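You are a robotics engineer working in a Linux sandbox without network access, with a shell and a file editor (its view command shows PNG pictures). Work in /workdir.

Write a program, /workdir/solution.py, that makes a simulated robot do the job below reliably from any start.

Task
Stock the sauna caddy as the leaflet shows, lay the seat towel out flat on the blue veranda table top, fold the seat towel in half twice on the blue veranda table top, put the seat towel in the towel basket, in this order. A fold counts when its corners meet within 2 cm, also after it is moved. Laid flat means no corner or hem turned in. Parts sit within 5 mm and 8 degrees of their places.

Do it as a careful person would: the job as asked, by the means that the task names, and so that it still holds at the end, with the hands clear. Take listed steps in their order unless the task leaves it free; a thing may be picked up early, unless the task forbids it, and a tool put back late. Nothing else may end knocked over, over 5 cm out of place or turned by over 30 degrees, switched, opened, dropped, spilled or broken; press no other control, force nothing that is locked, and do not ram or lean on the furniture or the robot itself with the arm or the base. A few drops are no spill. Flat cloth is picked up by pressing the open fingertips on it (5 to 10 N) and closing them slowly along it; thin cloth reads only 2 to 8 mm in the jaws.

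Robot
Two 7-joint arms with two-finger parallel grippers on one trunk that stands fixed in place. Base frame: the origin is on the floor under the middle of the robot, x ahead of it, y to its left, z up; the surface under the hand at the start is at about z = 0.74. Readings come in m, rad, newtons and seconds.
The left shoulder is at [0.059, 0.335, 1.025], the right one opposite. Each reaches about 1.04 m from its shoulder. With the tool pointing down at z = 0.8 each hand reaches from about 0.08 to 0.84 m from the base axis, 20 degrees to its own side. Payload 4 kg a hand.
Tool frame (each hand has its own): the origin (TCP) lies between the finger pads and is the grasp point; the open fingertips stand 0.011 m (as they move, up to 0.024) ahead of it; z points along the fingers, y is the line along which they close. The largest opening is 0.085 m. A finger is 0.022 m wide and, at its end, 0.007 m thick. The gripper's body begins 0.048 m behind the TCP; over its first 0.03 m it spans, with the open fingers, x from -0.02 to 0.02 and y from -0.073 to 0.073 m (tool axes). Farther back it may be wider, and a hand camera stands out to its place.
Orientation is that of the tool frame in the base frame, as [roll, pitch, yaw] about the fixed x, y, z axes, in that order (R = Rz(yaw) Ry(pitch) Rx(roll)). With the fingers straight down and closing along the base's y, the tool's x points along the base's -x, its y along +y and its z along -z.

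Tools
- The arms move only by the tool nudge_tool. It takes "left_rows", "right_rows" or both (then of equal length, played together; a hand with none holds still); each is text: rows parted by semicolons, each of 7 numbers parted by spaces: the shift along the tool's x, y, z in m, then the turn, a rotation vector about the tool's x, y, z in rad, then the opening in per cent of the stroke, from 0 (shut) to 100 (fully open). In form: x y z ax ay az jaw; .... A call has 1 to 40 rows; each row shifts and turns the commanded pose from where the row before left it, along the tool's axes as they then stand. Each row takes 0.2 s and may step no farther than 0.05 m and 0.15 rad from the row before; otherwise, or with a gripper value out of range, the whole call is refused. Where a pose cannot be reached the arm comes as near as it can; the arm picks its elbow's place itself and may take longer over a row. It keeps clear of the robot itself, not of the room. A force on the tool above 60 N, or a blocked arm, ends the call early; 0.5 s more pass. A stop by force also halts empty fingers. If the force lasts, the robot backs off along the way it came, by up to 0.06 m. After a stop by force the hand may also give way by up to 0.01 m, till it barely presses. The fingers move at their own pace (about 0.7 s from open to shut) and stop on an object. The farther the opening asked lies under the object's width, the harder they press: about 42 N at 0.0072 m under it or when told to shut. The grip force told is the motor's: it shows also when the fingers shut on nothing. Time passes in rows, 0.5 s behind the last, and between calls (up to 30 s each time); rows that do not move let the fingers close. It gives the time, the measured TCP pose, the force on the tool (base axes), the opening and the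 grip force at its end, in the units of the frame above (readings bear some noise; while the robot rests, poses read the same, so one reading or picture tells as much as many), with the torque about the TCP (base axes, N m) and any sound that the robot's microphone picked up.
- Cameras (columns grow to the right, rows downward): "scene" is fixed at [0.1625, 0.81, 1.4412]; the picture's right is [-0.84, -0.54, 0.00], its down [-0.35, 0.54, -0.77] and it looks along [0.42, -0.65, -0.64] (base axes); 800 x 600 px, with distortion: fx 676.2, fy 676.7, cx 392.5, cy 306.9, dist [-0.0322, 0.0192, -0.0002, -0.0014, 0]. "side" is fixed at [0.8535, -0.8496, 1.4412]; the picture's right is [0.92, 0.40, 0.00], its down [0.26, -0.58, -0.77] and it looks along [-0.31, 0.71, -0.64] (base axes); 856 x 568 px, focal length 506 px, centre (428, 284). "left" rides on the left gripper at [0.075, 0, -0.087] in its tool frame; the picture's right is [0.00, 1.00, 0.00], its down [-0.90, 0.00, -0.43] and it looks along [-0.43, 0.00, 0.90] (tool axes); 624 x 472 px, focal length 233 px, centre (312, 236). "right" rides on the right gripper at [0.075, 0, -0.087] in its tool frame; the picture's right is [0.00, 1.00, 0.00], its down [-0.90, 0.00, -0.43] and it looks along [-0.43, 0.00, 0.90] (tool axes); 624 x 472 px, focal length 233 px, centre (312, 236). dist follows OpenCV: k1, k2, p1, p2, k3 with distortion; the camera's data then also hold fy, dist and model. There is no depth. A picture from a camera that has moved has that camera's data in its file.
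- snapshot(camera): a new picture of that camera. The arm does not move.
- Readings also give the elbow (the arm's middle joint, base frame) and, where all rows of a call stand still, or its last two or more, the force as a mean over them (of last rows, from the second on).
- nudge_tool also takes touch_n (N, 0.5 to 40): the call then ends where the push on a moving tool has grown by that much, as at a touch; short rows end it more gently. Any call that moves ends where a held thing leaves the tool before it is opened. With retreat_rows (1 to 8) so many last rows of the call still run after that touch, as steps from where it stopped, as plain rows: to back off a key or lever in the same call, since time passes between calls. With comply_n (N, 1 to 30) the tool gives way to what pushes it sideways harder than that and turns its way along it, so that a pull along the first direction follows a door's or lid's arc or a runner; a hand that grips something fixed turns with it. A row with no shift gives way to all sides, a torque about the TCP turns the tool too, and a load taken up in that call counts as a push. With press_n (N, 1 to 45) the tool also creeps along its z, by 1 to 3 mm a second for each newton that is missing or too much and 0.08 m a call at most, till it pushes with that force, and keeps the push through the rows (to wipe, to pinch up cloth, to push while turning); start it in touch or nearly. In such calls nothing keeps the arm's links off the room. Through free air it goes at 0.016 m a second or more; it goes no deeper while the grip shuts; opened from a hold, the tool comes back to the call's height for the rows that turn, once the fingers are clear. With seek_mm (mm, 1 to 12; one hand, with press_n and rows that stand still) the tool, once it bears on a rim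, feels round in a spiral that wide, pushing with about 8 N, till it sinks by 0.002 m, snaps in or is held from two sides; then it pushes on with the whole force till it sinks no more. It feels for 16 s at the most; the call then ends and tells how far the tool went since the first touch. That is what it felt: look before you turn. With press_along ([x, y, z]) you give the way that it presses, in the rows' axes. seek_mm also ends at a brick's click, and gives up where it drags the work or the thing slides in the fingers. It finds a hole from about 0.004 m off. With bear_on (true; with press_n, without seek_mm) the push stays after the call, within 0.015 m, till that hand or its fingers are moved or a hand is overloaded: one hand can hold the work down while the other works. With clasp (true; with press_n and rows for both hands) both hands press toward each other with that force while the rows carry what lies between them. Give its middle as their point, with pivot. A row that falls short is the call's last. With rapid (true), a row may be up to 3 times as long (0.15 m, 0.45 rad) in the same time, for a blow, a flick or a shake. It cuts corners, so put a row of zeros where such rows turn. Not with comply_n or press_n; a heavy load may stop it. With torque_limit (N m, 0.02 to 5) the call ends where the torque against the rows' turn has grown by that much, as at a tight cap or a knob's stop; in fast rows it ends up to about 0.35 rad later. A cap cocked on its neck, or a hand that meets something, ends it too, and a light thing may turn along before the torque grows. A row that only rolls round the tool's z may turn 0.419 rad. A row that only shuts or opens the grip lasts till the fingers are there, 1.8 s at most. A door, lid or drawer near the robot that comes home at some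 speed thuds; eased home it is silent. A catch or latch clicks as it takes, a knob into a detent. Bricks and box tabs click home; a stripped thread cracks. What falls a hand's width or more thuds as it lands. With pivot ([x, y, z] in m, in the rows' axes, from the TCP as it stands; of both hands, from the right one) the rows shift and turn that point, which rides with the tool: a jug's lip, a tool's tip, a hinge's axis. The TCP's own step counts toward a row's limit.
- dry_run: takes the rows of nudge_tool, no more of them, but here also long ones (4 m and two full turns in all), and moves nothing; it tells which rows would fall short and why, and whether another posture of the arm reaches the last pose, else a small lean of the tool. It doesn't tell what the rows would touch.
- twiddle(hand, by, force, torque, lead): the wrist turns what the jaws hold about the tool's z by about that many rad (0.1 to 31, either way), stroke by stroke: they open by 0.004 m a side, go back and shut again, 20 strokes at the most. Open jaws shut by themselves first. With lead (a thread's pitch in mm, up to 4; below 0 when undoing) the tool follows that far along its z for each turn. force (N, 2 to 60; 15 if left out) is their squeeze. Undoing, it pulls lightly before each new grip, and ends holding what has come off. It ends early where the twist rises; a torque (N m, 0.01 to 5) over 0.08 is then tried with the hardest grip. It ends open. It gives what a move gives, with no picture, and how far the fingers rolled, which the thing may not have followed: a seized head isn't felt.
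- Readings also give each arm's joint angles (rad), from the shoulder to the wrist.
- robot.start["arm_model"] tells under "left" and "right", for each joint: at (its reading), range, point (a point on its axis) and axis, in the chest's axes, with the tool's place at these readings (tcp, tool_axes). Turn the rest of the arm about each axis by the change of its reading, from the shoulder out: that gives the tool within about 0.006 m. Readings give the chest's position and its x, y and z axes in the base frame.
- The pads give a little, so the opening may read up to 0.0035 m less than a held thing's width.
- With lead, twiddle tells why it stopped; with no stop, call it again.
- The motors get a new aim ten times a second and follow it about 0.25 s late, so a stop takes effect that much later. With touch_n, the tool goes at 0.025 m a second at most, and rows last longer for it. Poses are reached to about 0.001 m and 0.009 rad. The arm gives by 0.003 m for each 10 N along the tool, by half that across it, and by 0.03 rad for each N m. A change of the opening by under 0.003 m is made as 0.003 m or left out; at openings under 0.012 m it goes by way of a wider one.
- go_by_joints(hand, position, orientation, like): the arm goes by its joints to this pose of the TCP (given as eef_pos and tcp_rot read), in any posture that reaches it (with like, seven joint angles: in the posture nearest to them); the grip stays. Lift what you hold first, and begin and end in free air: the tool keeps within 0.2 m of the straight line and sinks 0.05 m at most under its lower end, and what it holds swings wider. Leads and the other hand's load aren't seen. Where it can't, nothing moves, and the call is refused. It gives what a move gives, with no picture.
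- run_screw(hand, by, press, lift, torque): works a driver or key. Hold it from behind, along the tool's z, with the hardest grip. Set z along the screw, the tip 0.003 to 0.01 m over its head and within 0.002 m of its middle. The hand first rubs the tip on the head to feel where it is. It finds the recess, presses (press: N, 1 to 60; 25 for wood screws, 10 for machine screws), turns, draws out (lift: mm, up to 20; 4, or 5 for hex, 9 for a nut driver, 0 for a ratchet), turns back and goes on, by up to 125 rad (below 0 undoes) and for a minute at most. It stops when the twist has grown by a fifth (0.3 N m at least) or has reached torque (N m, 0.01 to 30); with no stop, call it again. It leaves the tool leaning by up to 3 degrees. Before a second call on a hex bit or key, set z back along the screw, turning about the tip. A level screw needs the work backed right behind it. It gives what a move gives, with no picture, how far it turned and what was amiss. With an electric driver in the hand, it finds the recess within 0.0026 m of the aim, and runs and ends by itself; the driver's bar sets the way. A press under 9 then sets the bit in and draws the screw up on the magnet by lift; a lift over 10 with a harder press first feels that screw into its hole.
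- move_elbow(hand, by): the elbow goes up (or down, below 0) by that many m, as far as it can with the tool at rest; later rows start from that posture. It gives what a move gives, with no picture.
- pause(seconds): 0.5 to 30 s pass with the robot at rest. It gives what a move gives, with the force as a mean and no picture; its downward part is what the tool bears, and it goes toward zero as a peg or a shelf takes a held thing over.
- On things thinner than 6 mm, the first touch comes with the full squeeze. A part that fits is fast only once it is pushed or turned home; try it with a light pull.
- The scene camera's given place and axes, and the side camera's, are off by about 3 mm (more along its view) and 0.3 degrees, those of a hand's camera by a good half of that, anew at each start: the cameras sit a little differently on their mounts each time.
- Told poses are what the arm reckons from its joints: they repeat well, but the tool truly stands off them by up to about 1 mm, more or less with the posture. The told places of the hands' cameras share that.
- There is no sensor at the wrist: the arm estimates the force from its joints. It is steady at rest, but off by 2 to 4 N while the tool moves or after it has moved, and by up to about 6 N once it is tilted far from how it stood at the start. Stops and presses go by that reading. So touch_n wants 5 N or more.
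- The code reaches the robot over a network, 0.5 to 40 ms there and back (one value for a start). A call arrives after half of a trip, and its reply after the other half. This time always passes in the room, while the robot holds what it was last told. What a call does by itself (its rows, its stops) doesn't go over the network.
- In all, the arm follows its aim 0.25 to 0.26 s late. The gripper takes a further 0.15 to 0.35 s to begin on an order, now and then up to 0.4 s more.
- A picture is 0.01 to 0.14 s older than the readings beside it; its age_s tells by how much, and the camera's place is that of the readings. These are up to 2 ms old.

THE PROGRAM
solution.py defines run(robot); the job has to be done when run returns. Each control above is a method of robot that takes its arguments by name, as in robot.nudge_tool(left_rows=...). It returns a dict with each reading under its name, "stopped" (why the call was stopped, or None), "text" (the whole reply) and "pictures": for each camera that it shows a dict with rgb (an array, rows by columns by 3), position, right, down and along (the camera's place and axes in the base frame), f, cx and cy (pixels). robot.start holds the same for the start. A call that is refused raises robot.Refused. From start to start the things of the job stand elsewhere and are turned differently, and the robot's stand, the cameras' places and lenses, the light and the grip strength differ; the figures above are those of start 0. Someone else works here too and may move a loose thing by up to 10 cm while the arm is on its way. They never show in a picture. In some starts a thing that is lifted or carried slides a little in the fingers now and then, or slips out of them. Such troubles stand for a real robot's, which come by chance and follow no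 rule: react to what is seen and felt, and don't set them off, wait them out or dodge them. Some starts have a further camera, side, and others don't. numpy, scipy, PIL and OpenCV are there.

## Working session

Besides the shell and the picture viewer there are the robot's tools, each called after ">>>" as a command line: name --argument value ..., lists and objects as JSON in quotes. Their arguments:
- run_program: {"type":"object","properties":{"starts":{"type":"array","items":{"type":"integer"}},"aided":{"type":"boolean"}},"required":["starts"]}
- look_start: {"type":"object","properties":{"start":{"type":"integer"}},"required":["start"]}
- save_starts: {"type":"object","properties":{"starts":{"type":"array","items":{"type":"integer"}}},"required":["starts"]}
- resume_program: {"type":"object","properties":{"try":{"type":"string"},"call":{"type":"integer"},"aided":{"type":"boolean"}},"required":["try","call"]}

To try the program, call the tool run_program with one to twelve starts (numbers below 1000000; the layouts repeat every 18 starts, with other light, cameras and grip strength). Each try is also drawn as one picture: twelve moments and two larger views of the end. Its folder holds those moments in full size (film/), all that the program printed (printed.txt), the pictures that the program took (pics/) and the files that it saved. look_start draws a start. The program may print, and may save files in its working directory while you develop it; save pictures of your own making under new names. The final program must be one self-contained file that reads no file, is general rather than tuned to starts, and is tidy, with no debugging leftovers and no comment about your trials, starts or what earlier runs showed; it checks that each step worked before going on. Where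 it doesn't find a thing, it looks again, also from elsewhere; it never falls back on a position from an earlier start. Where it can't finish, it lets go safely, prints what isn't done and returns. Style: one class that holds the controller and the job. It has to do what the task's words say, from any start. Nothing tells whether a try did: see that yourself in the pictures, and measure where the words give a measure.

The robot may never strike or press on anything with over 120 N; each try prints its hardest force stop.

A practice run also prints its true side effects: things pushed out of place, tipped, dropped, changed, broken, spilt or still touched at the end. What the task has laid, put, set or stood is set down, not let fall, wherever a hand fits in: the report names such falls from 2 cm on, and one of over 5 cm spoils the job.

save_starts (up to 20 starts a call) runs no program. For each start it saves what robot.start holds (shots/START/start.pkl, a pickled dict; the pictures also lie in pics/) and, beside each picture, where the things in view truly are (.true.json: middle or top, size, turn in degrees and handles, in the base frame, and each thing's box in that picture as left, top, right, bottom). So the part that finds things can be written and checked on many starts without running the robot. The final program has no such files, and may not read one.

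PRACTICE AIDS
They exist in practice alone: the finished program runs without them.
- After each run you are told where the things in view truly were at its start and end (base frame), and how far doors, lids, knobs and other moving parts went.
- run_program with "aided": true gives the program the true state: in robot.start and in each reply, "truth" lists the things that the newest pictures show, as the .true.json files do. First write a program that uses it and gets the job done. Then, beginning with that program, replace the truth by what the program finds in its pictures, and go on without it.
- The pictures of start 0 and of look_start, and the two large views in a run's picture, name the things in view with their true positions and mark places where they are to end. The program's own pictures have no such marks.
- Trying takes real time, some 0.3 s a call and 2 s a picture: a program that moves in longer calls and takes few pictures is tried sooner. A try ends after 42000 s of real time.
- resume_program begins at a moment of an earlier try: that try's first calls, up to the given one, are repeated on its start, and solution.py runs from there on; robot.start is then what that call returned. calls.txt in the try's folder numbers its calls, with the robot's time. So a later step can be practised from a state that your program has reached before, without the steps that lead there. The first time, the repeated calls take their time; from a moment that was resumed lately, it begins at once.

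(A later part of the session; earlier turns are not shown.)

>>> run_program --starts '[0,1,2,3,6,9,10,13,15,16]' --aided true

```text
start 0: the program ran to its end; ended at 184 s after 167 calls; force stops 0; side effects: none; picture: runs/006_start0/film.png
truly, at the start (base frame, m): sauna caddy middle [0.624, 0.397, 0.751], turned -97.0 degrees; brown scent bottle middle [0.557, 0.236, 0.785], turned -179.0 degrees; green scent bottle middle [0.739, 0.134, 0.785], turned -42.0 degrees; grey scent bottle middle [0.589, 0.069, 0.785], turned 160.0 degrees; foot balm pot middle [0.453, 0.125, 0.766], turned 87.0 degrees; round yellow soap middle [0.47, -0.024, 0.758], turned 64.0 degrees; round bath brush middle [0.493, 0.202, 0.773], turned 22.0 degrees; berry cordial can middle [0.609, 0.159, 0.786], turned -103.0 degrees; berry cordial can middle [0.716, 0.054, 0.786], turned 119.0 degrees; seat towel middle [0.546, -0.115, 0.759], its own corners [[0.556, -0.01, 0.741], [0.611, -0.158, 0.741], [0.492, -0.231, 0.742], [0.447, -0.064, 0.756]], 27% lying open; blue veranda table top top [0.72, -0.05, 0.74], turned -90.0 degrees; towel basket top [0.595, -0.42, 0.745], turned -90.0 degrees; towel basket middle [0.595, -0.42, 0.76], turned -90.0 degrees
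truly, at the end (base frame, m): sauna caddy middle [0.623, 0.398, 0.751], turned -97.0 degrees; brown scent bottle middle [0.669, 0.428, 0.793], turned 128.0 degrees; green scent bottle middle [0.662, 0.356, 0.793], turned 2.0 degrees; grey scent bottle middle [0.594, 0.436, 0.793], turned 167.0 degrees; foot balm pot middle [0.585, 0.364, 0.774], turned 109.0 degrees; round yellow soap middle [0.516, 0.445, 0.766], turned 62.0 degrees; round bath brush middle [0.504, 0.375, 0.787], turned 22.0 degrees; berry cordial can middle [0.747, 0.419, 0.794], turned -102.0 degrees; berry cordial can middle [0.736, 0.35, 0.799], turned 118.0 degrees; seat towel middle [0.546, -0.115, 0.759], its own corners [[0.556, -0.01, 0.741], [0.611, -0.158, 0.741], [0.492, -0.231, 0.742], [0.447, -0.064, 0.756]], 27% lying open; blue veranda table top top [0.72, -0.05, 0.74], turned -90.0 degrees; towel basket top [0.595, -0.42, 0.745], turned -90.0 degrees; towel basket middle [0.595, -0.42, 0.76], turned -90.0 degrees

start 1: the program ran to its end; ended at 211 s after 180 calls; force stops 0; side effects: caddy tar on the floor; picture: runs/006_start1/film.png
truly, at the start (base frame, m): sauna caddy middle [0.561, 0.389, 0.751], turned -28.0 degrees; brown scent bottle middle [0.429, -0.008, 0.785], turned 22.0 degrees; green scent bottle middle [0.731, 0.097, 0.785], turned 148.0 degrees; grey scent bottle middle [0.512, 0.037, 0.785], turned -38.0 degrees; foot balm pot middle [0.36, 0.183, 0.766], turned 151.0 degrees; round yellow soap middle [0.372, 0.062, 0.758], turned -112.0 degrees; round bath brush middle [0.584, 0.117, 0.773], turned 130.0 degrees; berry cordial can middle [0.466, 0.115, 0.786], turned -96.0 degrees; berry cordial can middle [0.605, 0.026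, 0.786], turned -14.0 degrees; seat towel middle [0.496, -0.165, 0.759], its own corners [[0.506, -0.06, 0.741], [0.561, -0.208, 0.741], [0.442, -0.281, 0.742], [0.397, -0.114, 0.756]], 27% lying open; blue veranda table top top [0.67, -0.1, 0.74], turned -90.0 degrees; towel basket top [0.617, -0.441, 0.745], turned -89.0 degrees; towel basket middle [0.617, -0.441, 0.76], turned -89.0 degrees
truly, at the end (base frame, m): sauna caddy middle [0.561, 0.389, 0.751], turned -28.0 degrees; brown scent bottle middle [0.225, 0.404, 0.017], turned -115.0 degrees; green scent bottle middle [0.612, 0.409, 0.793], turned 85.0 degrees; grey scent bottle middle [0.514, 0.375, 0.793], turned -38.0 degrees; foot balm pot middle [0.577, 0.34, 0.774], turned 151.0 degrees; round yellow soap middle [0.478, 0.307, 0.766], turned -112.0 degrees; round bath brush middle [0.54, 0.273, 0.781], turned 130.0 degrees; berry cordial can middle [0.588, 0.512, 0.794], turned -59.0 degrees; berry cordial can middle [0.651, 0.479, 0.794], turned 91.0 degrees; seat towel middle [0.496, -0.165, 0.759], its own corners [[0.506, -0.06, 0.741], [0.561, -0.208, 0.741], [0.442, -0.281, 0.742], [0.397, -0.114, 0.756]], 27% lying open; blue veranda table top top [0.67, -0.1, 0.74], turned -90.0 degrees; towel basket top [0.617, -0.441, 0.745], turned -89.0 degrees

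start 2: the program ran to its end; ended at 190 s after 173 calls; force stops 0; side effects: none; picture: runs/006_start2/film.png
truly, at the start (base frame, m): sauna caddy middle [0.458, 0.451, 0.751], turned -72.0 degrees; brown scent bottle middle [0.56, 0.113, 0.785], turned 12.0 degrees; green scent bottle middle [0.623, 0.137, 0.785], turned -70.0 degrees; grey scent bottle middle [0.398, 0.045, 0.785], turned -65.0 degrees; foot balm pot middle [0.278, 0.171, 0.766], turned 80.0 degrees; round yellow soap middle [0.312, 0.008, 0.758], turned 90.0 degrees; round bath brush middle [0.351, 0.142, 0.773], turned 159.0 degrees; berry cordial can middle [0.452, 0.179, 0.786], turned 37.0 degrees; berry cordial can middle [0.546, 0.035, 0.786], turned 141.0 degrees; seat towel middle [0.396, -0.115, 0.759], its own corners [[0.406, -0.01, 0.741], [0.461, -0.158, 0.741], [0.342, -0.23, 0.742], [0.297, -0.063, 0.756]], 27% lying open; blue veranda table top top [0.57, -0.05, 0.74], turned -90.0 degrees; towel basket top [0.52, -0.409, 0.745], turned -95.0 degrees; sauna caddy leaflet middle [0.767, 0.287, 0.873], turned -89.0 degrees; towel basket middle [0.52, -0.409, 0.76], turned -95.0 degrees
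truly, at the end (base frame, m): sauna caddy middle [0.458, 0.451, 0.751], turned -72.0 degrees; brown scent bottle middle [0.465, 0.465, 0.779], turned -54.0 degrees; green scent bottle middle [0.499, 0.415, 0.779], turned -59.0 degrees; grey scent bottle middle [0.414, 0.476, 0.793], turned -28.0 degrees; foot balm pot middle [0.426, 0.412, 0.776], turned 60.0 degrees; round yellow soap middle [0.34, 0.451, 0.766], turned 89.0 degrees; round bath brush middle [0.354, 0.365, 0.782], turned 162.0 degrees; berry cordial can middle [0.56, 0.522, 0.794], turned 50.0 degrees; berry cordial can middle [0.582, 0.454, 0.794], turned -167.0 degrees; seat towel middle [0.396, -0.115, 0.759], its own corners [[0.406, -0.01, 0.741], [0.461, -0.158, 0.741], [0.342, -0.23, 0.742], [0.297, -0.063, 0.756]], 27% lying open; blue veranda table top top [0.57, -0.05, 0.74], turned -90.0 degrees; towel basket top [0.52, -0.409, 0.745], turned -95.0 degrees; towel basket middle [0.52, -0.409, 0.76], turned -95.0 degrees

start 3: the program ran to its end; ended at 207 s after 172 calls; force stops 0; side effects: none; picture: runs/006_start3/film.png
truly, at the start (base frame, m): sauna caddy middle [0.473, 0.561, 0.751], turned 115.0 degrees; brown scent bottle middle [0.479, 0.303, 0.785], turned 155.0 degrees; green scent bottle middle [0.588, 0.142, 0.785], turned 103.0 degrees; grey scent bottle middle [0.608, 0.213, 0.785], turned -35.0 degrees; foot balm pot middle [0.351, 0.342, 0.766], turned 102.0 degrees; round yellow soap middle [0.411, 0.201, 0.758], turned -47.0 degrees; round bath brush middle [0.508, 0.208, 0.773], turned 154.0 degrees; berry cordial can middle [0.285, 0.178, 0.786], turned 116.0 degrees; berry cordial can middle [0.569, 0.308, 0.786], turned 21.0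 degrees; seat towel middle [0.446, 0.035, 0.759], its own corners [[0.456, 0.14, 0.741], [0.511, -0.008, 0.741], [0.392, -0.081, 0.742], [0.347, 0.086, 0.756]], 27% lying open; blue veranda table top top [0.62, 0.1, 0.74], turned -90.0 degrees; towel basket top [0.465, -0.278, 0.745], turned -90.0 degrees; towel basket middle [0.465, -0.278, 0.76], turned -90.0 degrees
truly, at the end (base frame, m): sauna caddy middle [0.473, 0.561, 0.751], turned 115.0 degrees; brown scent bottle middle [0.447, 0.509, 0.793], turned 170.0 degrees; green scent bottle middle [0.417, 0.573, 0.793], turned 58.0 degrees; grey scent bottle middle [0.518, 0.541, 0.793], turned -27.0 degrees; foot balm pot middle [0.488, 0.605, 0.774], turned 103.0 degrees; round yellow soap middle [0.588, 0.575, 0.766], turned -47.0 degrees; round bath brush middle [0.559, 0.638, 0.781], turned 168.0 degrees; berry cordial can middle [0.379, 0.48, 0.794], turned 138.0 degrees; berry cordial can middle [0.349, 0.542, 0.794], turned 103.0 degrees; seat towel middle [0.446, 0.035, 0.759], its own corners [[0.456, 0.14, 0.741], [0.511, -0.008, 0.741], [0.392, -0.081, 0.742], [0.347, 0.086, 0.756]], 27% lying open; blue veranda table top top [0.62, 0.1, 0.74], turned -90.0 degrees; towel basket top [0.465, -0.278, 0.745], turned -90.0 degrees; towel basket middle [0.465, -0.278, 0.76], turned -90.0 degrees

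start 6: the program ran to its end; ended at 180 s after 166 calls; force stops 0; side effects: none; picture: runs/006_start6/film.png
truly, at the start (base frame, m): sauna caddy middle [0.452, 0.451, 0.751], turned -91.0 degrees; brown scent bottle middle [0.365, 0.175, 0.785], turned -151.0 degrees; green scent bottle middle [0.666, 0.126, 0.785], turned 7.0 degrees; grey scent bottle middle [0.395, 0.267, 0.785], turned -158.0 degrees; foot balm pot middle [0.291, 0.272, 0.766], turned -63.0 degrees; round yellow soap middle [0.266, 0.156, 0.758], turned 153.0 degrees; round bath brush middle [0.615, 0.046, 0.773], turned -133.0 degrees; berry cordial can middle [0.445, 0.151, 0.786], turned 104.0 degrees; berry cordial can middle [0.474, 0.237, 0.786], turned 122.0 degrees; seat towel middle [0.396, -0.065, 0.759], its own corners [[0.406, 0.04, 0.741], [0.461, -0.108, 0.741], [0.342, -0.181, 0.742], [0.297, -0.014, 0.756]], 27% lying open; blue veranda table top top [0.57, 0.0, 0.74], turned -90.0 degrees; towel basket top [0.546, -0.383, 0.745], turned -81.0 degrees; sauna caddy leaflet middle [0.769, 0.408, 0.873], turned -90.0 degrees; towel basket middle [0.546, -0.383, 0.76], turned -81.0 degrees
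truly, at the end (base frame, m): sauna caddy middle [0.452, 0.451, 0.751], turned -91.0 degrees; brown scent bottle middle [0.496, 0.484, 0.793], turned -46.0 degrees; green scent bottle middle [0.492, 0.413, 0.793], turned -30.0 degrees; grey scent bottle middle [0.421, 0.485, 0.793], turned -158.0 degrees; foot balm pot middle [0.418, 0.415, 0.774], turned -63.0 degrees; round yellow soap middle [0.343, 0.487, 0.766], turned 153.0 degrees; round bath brush middle [0.341, 0.417, 0.781], turned -129.0 degrees; berry cordial can middle [0.573, 0.481, 0.794], turned 104.0 degrees; berry cordial can middle [0.572, 0.413, 0.794], turned 166.0 degrees; seat towel middle [0.396, -0.065, 0.759], its own corners [[0.406, 0.04, 0.741], [0.461, -0.108, 0.741], [0.342, -0.181, 0.742], [0.297, -0.014, 0.756]], 27% lying open; blue veranda table top top [0.57, 0.0, 0.74], turned -90.0 degrees; towel basket top [0.546, -0.383, 0.745], turned -81.0 degrees; towel basket middle [0.546, -0.383, 0.76], turned -81.0 degrees

start 9: the program ran to its end; ended at 190 s after 165 calls; force stops 0; side effects: caddy smoke on the floor; picture: runs/006_start9/film.png
truly, at the start (base frame, m): sauna caddy middle [0.526, 0.373, 0.751], turned -91.0 degrees; brown scent bottle middle [0.524, 0.251, 0.785], turned -102.0 degrees; green scent bottle middle [0.686, 0.255, 0.785], turned -153.0 degrees; grey scent bottle middle [0.479, 0.152, 0.785], turned 40.0 degrees; foot balm pot middle [0.612, 0.245, 0.766], turned 69.0 degrees; round yellow soap middle [0.387, 0.031, 0.758], turned -149.0 degrees; round bath brush middle [0.582, 0.158, 0.773], turned 125.0 degrees; berry cordial can middle [0.648, -0.005, 0.786], turned 55.0 degrees; berry cordial can middle [0.666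, 0.103, 0.786], turned -114.0 degrees; seat towel middle [0.496, -0.065, 0.759], its own corners [[0.506, 0.04, 0.741], [0.561, -0.108, 0.741], [0.442, -0.18, 0.742], [0.397, -0.014, 0.756]], 27% lying open; blue veranda table top top [0.67, 0.0, 0.74], turned -90.0 degrees; towel basket top [0.51, -0.347, 0.745], turned -94.0 degrees; towel basket middle [0.51, -0.347, 0.76], turned -94.0 degrees
truly, at the end (base frame, m): sauna caddy middle [0.526, 0.373, 0.751], turned -91.0 degrees; brown scent bottle middle [0.571, 0.407, 0.793], turned -154.0 degrees; green scent bottle middle [0.59, 0.196, 0.757], turned 98.0 degrees; grey scent bottle middle [0.47, 1.025, 0.017], turned 102.0 degrees; foot balm pot middle [0.483, 0.346, 0.776], turned 60.0 degrees; round yellow soap middle [0.417, 0.41, 0.766], turned -149.0 degrees; round bath brush middle [0.417, 0.339, 0.781], turned 127.0 degrees; berry cordial can middle [0.648, 0.404, 0.794], turned 55.0 degrees; berry cordial can middle [0.647, 0.334, 0.794], turned -69.0 degrees; seat towel middle [0.496, -0.065, 0.759], its own corners [[0.506, 0.04, 0.741], [0.561, -0.108, 0.741], [0.442, -0.18, 0.742], [0.397, -0.014, 0.756]], 27% lying open; blue veranda table top top [0.67, 0.0, 0.74], turned -90.0 degrees; towel basket top [0.51, -0.347, 0.745], turned -94.0 degrees; towel basket middle [0.51, -0.347, 0.76], turned -94.0 degrees

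start 10: the program ran to its end; ended at 190 s after 165 calls; force stops 0; side effects: none; picture: runs/006_start10/film.png
truly, at the start (base frame, m): sauna caddy middle [0.498, 0.561, 0.751], turned -101.0 degrees; brown scent bottle middle [0.639, 0.393, 0.785], turned -139.0 degrees; green scent bottle middle [0.591, 0.295, 0.785], turned -108.0 degrees; grey scent bottle middle [0.402, 0.164, 0.785], turned -139.0 degrees; foot balm pot middle [0.525, 0.304, 0.766], turned 79.0 degrees; round yellow soap middle [0.324, 0.155, 0.758], turned 179.0 degrees; round bath brush middle [0.399, 0.316, 0.773], turned -123.0 degrees; berry cordial can middle [0.546, 0.378, 0.786], turned -71.0 degrees; berry cordial can middle [0.608, 0.161, 0.786], turned -18.0 degrees; seat towel middle [0.465, 0.053, 0.761], its own corners [[0.469, 0.169, 0.741], [0.53, 0.02, 0.741], [0.432, -0.065, 0.741], [0.41, 0.116, 0.743]], 24% lying open; blue veranda table top top [0.62, 0.1, 0.74], turned -90.0 degrees; towel basket top [0.557, -0.292, 0.745], turned -90.0 degrees; towel basket middle [0.557, -0.292, 0.76], turned -90.0 degrees
truly, at the end (base frame, m): sauna caddy middle [0.498, 0.56, 0.751], turned -101.0 degrees; brown scent bottle middle [0.548, 0.585, 0.793], turned -171.0 degrees; green scent bottle middle [0.492, 0.171, 0.757], turned -97.0 degrees; grey scent bottle middle [0.472, 0.599, 0.793], turned -147.0 degrees; foot balm pot middle [0.451, 0.542, 0.776], turned 52.0 degrees; round yellow soap middle [0.395, 0.616, 0.766], turned 179.0 degrees; round bath brush middle [0.383, 0.545, 0.781], turned -123.0 degrees; berry cordial can middle [0.622, 0.572, 0.794], turned -71.0 degrees; berry cordial can middle [0.608, 0.502, 0.794], turned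 -18.0 degrees; seat towel middle [0.465, 0.053, 0.761], its own corners [[0.464, 0.148, 0.741], [0.53, 0.02, 0.741], [0.432, -0.065, 0.741], [0.409, 0.115, 0.744]], 23% lying open; blue veranda table top top [0.62, 0.1, 0.74], turned -90.0 degrees; towel basket top [0.557, -0.292, 0.745], turned -90.0 degrees; towel basket middle [0.557, -0.292, 0.76], turned -90.0 degrees

start 13: the program ran to its end; ended at 217 s after 181 calls; force stops 0; side effects: none; picture: runs/006_start13/film.png
truly, at the start (base frame, m): sauna caddy middle [0.469, 0.4, 0.751], turned -133.0 degrees; brown scent bottle middle [0.507, 0.04, 0.785], turned 161.0 degrees; green scent bottle middle [0.582, 0.121, 0.785], turned 81.0 degrees; grey scent bottle middle [0.321, 0.067, 0.785], turned -54.0 degrees; foot balm pot middle [0.421, 0.08, 0.766], turned 163.0 degrees; round yellow soap middle [0.677, -0.012, 0.758], turned 124.0 degrees; round bath brush middle [0.423, 0.152, 0.773], turned -106.0 degrees; berry cordial can middle [0.507, 0.168, 0.786], turned 170.0 degrees; berry cordial can middle [0.59, 0.054, 0.786], turned -85.0 degrees; seat towel middle [0.446, -0.115, 0.759], its own corners [[0.456, -0.01, 0.741], [0.511, -0.158, 0.741], [0.392, -0.23, 0.742], [0.347, -0.063, 0.756]], 27% lying open; blue veranda table top top [0.62, -0.05, 0.74], turned -90.0 degrees; towel basket top [0.441, -0.391, 0.745], turned -91.0 degrees; towel basket middle [0.441, -0.391, 0.76], turned -91.0 degrees; sauna caddy leaflet middle [0.825, 0.271, 0.873], turned -86.0 degrees
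truly, at the end (base frame, m): sauna caddy middle [0.469, 0.4, 0.751], turned -133.0 degrees; brown scent bottle middle [0.527, 0.396, 0.793], turned -145.0 degrees; green scent bottle middle [0.477, 0.345, 0.793], turned 149.0 degrees; grey scent bottle middle [0.469, 0.448, 0.793], turned 32.0 degrees; foot balm pot middle [0.421, 0.396, 0.774], turned -167.0 degrees; round yellow soap middle [0.413, 0.502, 0.766], turned 124.0 degrees; round bath brush middle [0.365, 0.451, 0.781], turned -24.0 degrees; berry cordial can middle [0.582, 0.344, 0.794], turned 170.0 degrees; berry cordial can middle [0.533, 0.291, 0.794], turned -86.0 degrees; seat towel middle [0.446, -0.115, 0.759], its own corners [[0.456, -0.01, 0.741], [0.511, -0.158, 0.741], [0.392, -0.23, 0.742], [0.347, -0.063, 0.756]], 27% lying open; blue veranda table top top [0.62, -0.05, 0.74], turned -90.0 degrees; towel basket top [0.441, -0.391, 0.745], turned -91.0 degrees; towel basket middle [0.441, -0.391, 0.76], turned -91.0 degrees

start 15: the program ran to its end; ended at 188 s after 166 calls; force stops 0; side effects: none; picture: runs/006_start15/film.png
truly, at the start (base frame, m): sauna caddy middle [0.575, 0.432, 0.751], turned 130.0 degrees; brown scent bottle middle [0.452, 0.006, 0.785], turned 74.0 degrees; green scent bottle middle [0.684, -0.064, 0.785], turned 176.0 degrees; grey scent bottle middle [0.457, 0.066, 0.785], turned 70.0 degrees; foot balm pot middle [0.464, 0.151, 0.766], turned 89.0 degrees; round yellow soap middle [0.558, 0.054, 0.758], turned -31.0 degrees; round bath brush middle [0.597, 0.216, 0.773], turned -114.0 degrees; berry cordial can middle [0.685, 0.188, 0.786], turned -30.0 degrees; berry cordial can middle [0.657, 0.086, 0.786], turned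 -31.0 degrees; seat towel middle [0.546, -0.115, 0.759], its own corners [[0.556, -0.01, 0.741], [0.611, -0.158, 0.741], [0.492, -0.23, 0.742], [0.447, -0.064, 0.756]], 27% lying open; blue veranda table top top [0.72, -0.05, 0.74], turned -90.0 degrees; towel basket top [0.59, -0.401, 0.745], turned -96.0 degrees; sauna caddy leaflet middle [0.884, 0.228, 0.873], turned -94.0 degrees; towel basket middle [0.59, -0.401, 0.76], turned -96.0 degrees
truly, at the end (base frame, m): sauna caddy middle [0.575, 0.431, 0.751], turned 130.0 degrees; brown scent bottle middle [0.565, 0.375, 0.793], turned 79.0 degrees; green scent bottle middle [0.519, 0.432, 0.793], turned 135.0 degrees; grey scent bottle middle [0.623, 0.427, 0.793], turned 69.0 degrees; foot balm pot middle [0.577, 0.479, 0.774], turned 89.0 degrees; round yellow soap middle [0.682, 0.477, 0.766], turned -33.0 degrees; round bath brush middle [0.636, 0.53, 0.781], turned -114.0 degrees; berry cordial can middle [0.459, 0.38, 0.794], turned 64.0 degrees; berry cordial can middle [0.507, 0.327, 0.794], turned -26.0 degrees; seat towel middle [0.546, -0.115, 0.759], its own corners [[0.556, -0.01, 0.741], [0.611, -0.158, 0.741], [0.492, -0.23, 0.742], [0.447, -0.064, 0.756]], 27% lying open; blue veranda table top top [0.72, -0.05, 0.74], turned -90.0 degrees; towel basket top [0.59, -0.401, 0.745], turned -96.0 degrees; towel basket middle [0.59, -0.401, 0.76], turned -96.0 degrees

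start 16: the program ran to its end; ended at 181 s after 166 calls; force stops 0; side effects: none; picture: runs/006_start16/film.png
truly, at the start (base frame, m): sauna caddy middle [0.445, 0.461, 0.751], turned 91.0 degrees; brown scent bottle middle [0.456, 0.207, 0.785], turned 43.0 degrees; green scent bottle middle [0.512, 0.143, 0.785], turned -25.0 degrees; grey scent bottle middle [0.45, 0.066, 0.785], turned 73.0 degrees; foot balm pot middle [0.329, 0.277, 0.766], turned -108.0 degrees; round yellow soap middle [0.31, 0.101, 0.758], turned -97.0 degrees; round bath brush middle [0.378, 0.154, 0.773], turned 1.0 degrees; berry cordial can middle [0.502, 0.325, 0.786], turned 176.0 degrees; berry cordial can middle [0.656, -0.008, 0.786], turned 9.0 degrees; seat towel middle [0.396, -0.115, 0.759], its own corners [[0.406, -0.01, 0.741], [0.461, -0.158, 0.741], [0.342, -0.231, 0.742], [0.297, -0.064, 0.756]], 27% lying open; blue veranda table top top [0.57, -0.05, 0.74], turned -90.0 degrees; towel basket top [0.458, -0.416, 0.745], turned -84.0 degrees; sauna caddy leaflet middle [0.762, 0.264, 0.873], turned -91.0 degrees; towel basket middle [0.458, -0.416, 0.76], turned -84.0 degrees
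truly, at the end (base frame, m): sauna caddy middle [0.429, 0.465, 0.751], turned 91.0 degrees; brown scent bottle middle [0.388, 0.43, 0.793], turned 98.0 degrees; green scent bottle middle [0.424, 0.502, 0.779], turned 92.0 degrees; grey scent bottle middle [0.508, 0.483, 0.779], turned -22.0 degrees; foot balm pot middle [0.455, 0.44, 0.779], turned -180.0 degrees; round yellow soap middle [0.547, 0.433, 0.773], turned -96.0 degrees; round bath brush middle [0.549, 0.499, 0.792], turned 2.0 degrees; berry cordial can middle [0.311, 0.428, 0.794], turned -169.0 degrees; berry cordial can middle [0.309, 0.498, 0.794], turned 46.0 degrees; seat towel middle [0.396, -0.115, 0.759], its own corners [[0.406, -0.01, 0.741], [0.461, -0.158, 0.741], [0.342, -0.231, 0.742], [0.297, -0.064, 0.756]], 27% lying open; blue veranda table top top [0.57, -0.05, 0.74], turned -90.0 degrees; towel basket top [0.458, -0.416, 0.745], turned -84.0 degrees; towel basket middle [0.458, -0.416, 0.76], turned -84.0 degrees
```

```bash
cd /workdir; cut -c1-170 runs/006_start1/log.txt | sed 's/stopped in row.*//' | head -48; for s in 2 9 10 16; do echo == $s; grep -B5 -A1 -E '!!|STOP|FAILED' runs/006_start$s/log.txt | cut -c1-190| sed 's/stopped in row . .left hand.: the force.*//' | head -32; done
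```

```text
[3 v-1 t5 r3] [-0.344, 0.082, -0.468, 1.546, 0.035, 1.518, 2.815] [-0.417, 0.096, -0.559, 1.538, 0.052, 1.525, 2.801]
[6 v1 t6 r8] caddy [0.5597 0.3896 5.7896] 1.0
[16 v6 t20 r22] calib 1.0 [0.5616 0.3895 5.788 ] [0.4628 1.028  1.5884 1.3065 2.4622 0.465 ]
[21 v8 t30 r31] hover first can [ 0.466  0.115  0.81  -0.131  0.     0.     0.069] [ 1.  -0.2  0. ] 0.49
[24 v9 t33 r34] low [-0.6  0.4  0. ] 0.57 [-0.3 -0.1 -0.1]
[25 v9 t35 r35] shut 0.0509 18.2
[27 v10 t36 r37] lifted 0.0509 [ 1.2 -0.  -0.2] 0.57
[29 v11 t38 r41] above 0.0509 [ 1. -0. -0.] 0.55 [-0.5  0.5  0.7] 0.87
[31 v12 t40 r43] over 0.0509 [ 1.4 -0.  -0.4] 0.55 [-0.3  0.3  1.2] 0.82
[33 v12 t42 r46] down [ 0.4 -0.1  3.9] [0.6, 0.5, -0.7] 
[37 v14 t45 r50] after [1.4 1.2 0. ] 0.48
[39 v15 t48 r53] hover second can [0.605 0.026 0.81  0.524 0.    0.    0.069] [1.  0.2 0. ] 0.5
[42 v16 t52 r57] low [-0.4 -0.2  0. ] 0.57 [ 0.4  0.1 -1. ]
[43 v16 t54 r58] shut 0.0506 18.9
[45 v17 t55 r61] lifted 0.0506 [0.6 0.  0.4] 0.62
[47 v18 t59 r66] above 0.0506 [-0.8  0.   3. ] 0.53 [-0.1  0.3 -0.6] 0.83
[49 v19 t60 r69] over 0.0506 [0.4 0.  2. ] 0.51 [0.1 0.6 0. ] 0.77
[51 v19 t63 r72] down [0.8 0.4 4.1] [-0.2, 0.7, 0.3] 
[55 v21 t65 r75] after [0.  1.4 0. ] 0.46
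[57 v22 t68 r77] hover green bottle [ 0.731  0.097  0.801  2.356 -0.2    0.     0.05 ] [0.6 0.4 0. ] 0.42
[60 v23 t72 r81] low [-0.4  0.6  0. ] 0.36 [ 0.2 -0.7  0.2]
[61 v23 t74 r83] shut 0.0336 18.7
[63 v24 t76 r86] lifted 0.0336 [-2.  0.  1.] 0.38
[65 v25 t80 r91] above 0.0333 [-5.  -0.   8.4] 0.49 [0.1 0.1 0.2] 0.84
[67 v26 t81 r93] over 0.0333 [-4.4  0.   7.6] 0.54 [-0.2  0.3 -0.5] 0.88
[69 v26 t83 r96] down [0.3 0.4 7.1] [1.3, -0.4, -1.3] 
[73 v28 t86 r100] after [0.2 0.  0. ] 0.5
[75 v29 t90 r103] hover brown bottle [ 0.429 -0.008  0.799  1.309  0.     0.     0.05 ] [0.4 0.8 0. ] 0.46
[78 v30 t94 r107] low [0.4 1.2 0. ] 0.41 [-0.3 -0.3 -0. ]
[79 v30 t96 r108] shut 0.0336 20.4
  [80] STOP 
[81 v31 t97 r110] lifted 0.0275 [-1.2 -0.   9.2] 0.15
[83 v32 t100 r113] above 0.0275 [ 0.2  0.  -1.8] 0.14 [ 0.1  0.1 -0.7] 0.81
[83 v32 t100 r113] FAILED
[89 v34 t111 r122] hover brown bottle [ 0.431 -0.01   0.799  0.262  0.     0.     0.05 ] [0.  0.8 0. ] 0.47
[92 v35 t115 r126] low [1.6 0.4 0. ] 0.38 [ 0.4 -0.1 -0.1]
[93 v35 t117 r128] shut 0.0333 19.2
[95 v36 t118 r131] lifted 0.0333 [-1.6  0.   2.2] 0.37
[97 v37 t123 r137] above 0.0333 [-1.6  0.   0.8] 0.49 [-0.2  0.2 -1. ] 0.75
[99 v38 t124 r139] over 0.0333 [-4.6  0.   2.2] 0.41 [-0.6  0.2 -0.9] 0.68
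[101 v38 t126 r142] down [ 0.8 -0.1 17.8] [-0.2, 0.5, -0.1] 
[105 v40 t128 r145] after [-0.8  2.2  0. ] 0.25
  [106] !! heard: thud
[107 v41 t131 r148] hover balm pot [0.36  0.183 0.788 1.833 0.    0.    0.058] [0.  0.4 0. ] 0.48
[110 v42 t135 r152] low [0.4 0.4 0. ] 0.53 [ 1.2 -0.8 -0.1]
[111 v42 t137 r153] shut 0.0403 18.5
[113 v43 t138 r156] lifted 0.0403 [-2.   0.   3.4] 0.57
[115 v44 t140 r159] above 0.0403 [-2.6  0.   4.2] 0.48 [ 0.4 -0.  -1. ] 0.74
== 2
[4 v-1 t6 r4] [-0.394, 0.089, -0.527, 1.539, 0.045, 1.524, 2.81] [-0.485, 0.103, -0.635, 1.536, 0.059, 1.527, 2.793]
[7 v1 t7 r8] caddy [0.4585 0.4518 5.0266] 1.0
[17 v6 t20 r23] calib 0.9978094194961665 [0.4569 0.4512 5.0299] [-1.4097 -1.7042 -2.2249  1.1866 -2.3693  2.4377]
[22 v8 t30 r32] hover first can [0.452 0.179 0.81  0.262 0.    0.    0.069] [14.8 13.4  0. ] 0.14
[22 v8 t30 r32] FAILED
[28 v10 t37 r39] hover first can [0.515 0.227 0.81  0.262 0.    0.    0.069] [-2.1 -0.2  0. ] 0.51
== 9
[116 v45 t136 r156] lifted 0.0335 [-3.4  0.   4.6] 0.47
[118 v46 t139 r160] above 0.0335 [-2.8 -0.   4. ] 0.51 [-0.1  0.1  0.5] 0.75
[120 v47 t140 r162] over 0.0335 [-6.6  0.   7.6] 0.42 [-0.1  0.1  0.5] 0.69
[122 v47 t142 r165] down [-0.2  0.  18.5] [0.1, -0.2, 1.0] 
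[126 v49 t144 r169] after [ 4.6 -5.   0. ] 0.2
  [127] !! heard: thud
[128 v50 t148 r173] hover soap [0.387 0.031 0.783 2.356 0.    0.    0.062] [ 1.  -0.2  0. ] 0.7
== 10
== 16
```

```bash
cd /workdir; ls; ls dev runs; cat solution.py; wc -l dev/*.py
```

```text
dev
pics
runs
shots
solution.py
start0
v
dev:
__pycache__
core.py
devjob.py
geo.py
lib0.py
mont.py
rd.py
t1.py
t2.py
t3.py
t4.py

runs:
002_start0
003_start5
004_start15
004_start17
004_start3
004_start6
005_start14
006_start0
006_start1
006_start10
006_start13
006_start15
006_start16
006_start2
006_start3
006_start6
006_start9
import sys; sys.path.insert(0, '/workdir/dev')
from devjob import *
def refresh(j):
    j.move({'left': [j.goal['left']._replace(z=1.0)]})
    j.move({'left': [Pose(0.42, 0.22, 1.15, 0.2, 0.05)]}, rest=1)
    v = j.look('left')
    holes = [placed(j.caddy, p.hole) for p in j.stocked]
    for p in PARTS:
        if p in j.stocked: continue
        c = [t for t in j.things(NAMES[p.name]) if all(np.linalg.norm(t['centre'][:2] - h) > 0.02 for h in holes)]
        c.sort(key=lambda t: t['centre'][0])
        if c:
            t = c[-1] if p.name == 'second can' else c[0]
            j.loose[p] = np.array(t['centre'][:2])
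            if t['tilt'] > 5: j.note('TILTED', t); j.loose.pop(p)
    for t in j.things('sauna caddy leaflet'):
        yaw = np.radians(t['yaw'] + 90)
        j.leaflet = np.r_[t['centre'][:2] - 0.0965 * heading(yaw), yaw]
    return v
def run(robot):
    j = Dev(robot)
    try:
        j.home('right'); j.home('left')
        j.note(j.state['left_joint angles'], j.state['right_joint angles'])
        j.move({'left': [Pose(0.42, 0.3, 1.15, 0.2, 0.05)], 'right': [Pose(0.42, -0.2, 1.15, -0.2, 0.05)]}, rest=1)
        j.look('right')
        j.caddy, sup = j.find_caddy(j.look('left'))
        j.note('caddy', j.caddy, sup)
        j.move({'left': [Pose(0.45, j.caddy[1] - 0.28, 1.05, 0.1)], 'right': [j.park_pose('right')]}, rest=1); j.look('left')
        j.move({'left': [Pose(0.62, j.caddy[1] - 0.25, 1.03, 0.1, 0.1)]}, rest=1); j.look('left')
        j.note('calib', j.calibrate(), j.caddy, j.mount['left'] * 1000)
        refresh(j)
        for p in PARTS:
            for k in range(3):
                if p not in j.loose: break
                g = j.pick(p)
                if g is not None and j.stock(p, g):
                    j.stocked.append(p); j.loose.pop(p); break
                j.note('FAILED'); j.set_gap('left', 0.085)
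                refresh(j)
        refresh(j)
        j.note('end', j.state['left_joint angles'])
    finally:
        j.save()
  538 dev/core.py
   41 dev/devjob.py
   20 dev/geo.py
   56 dev/lib0.py
   16 dev/mont.py
   28 dev/rd.py
   16 dev/t1.py
   20 dev/t2.py
   22 dev/t3.py
   17 dev/t4.py
  774 total
```

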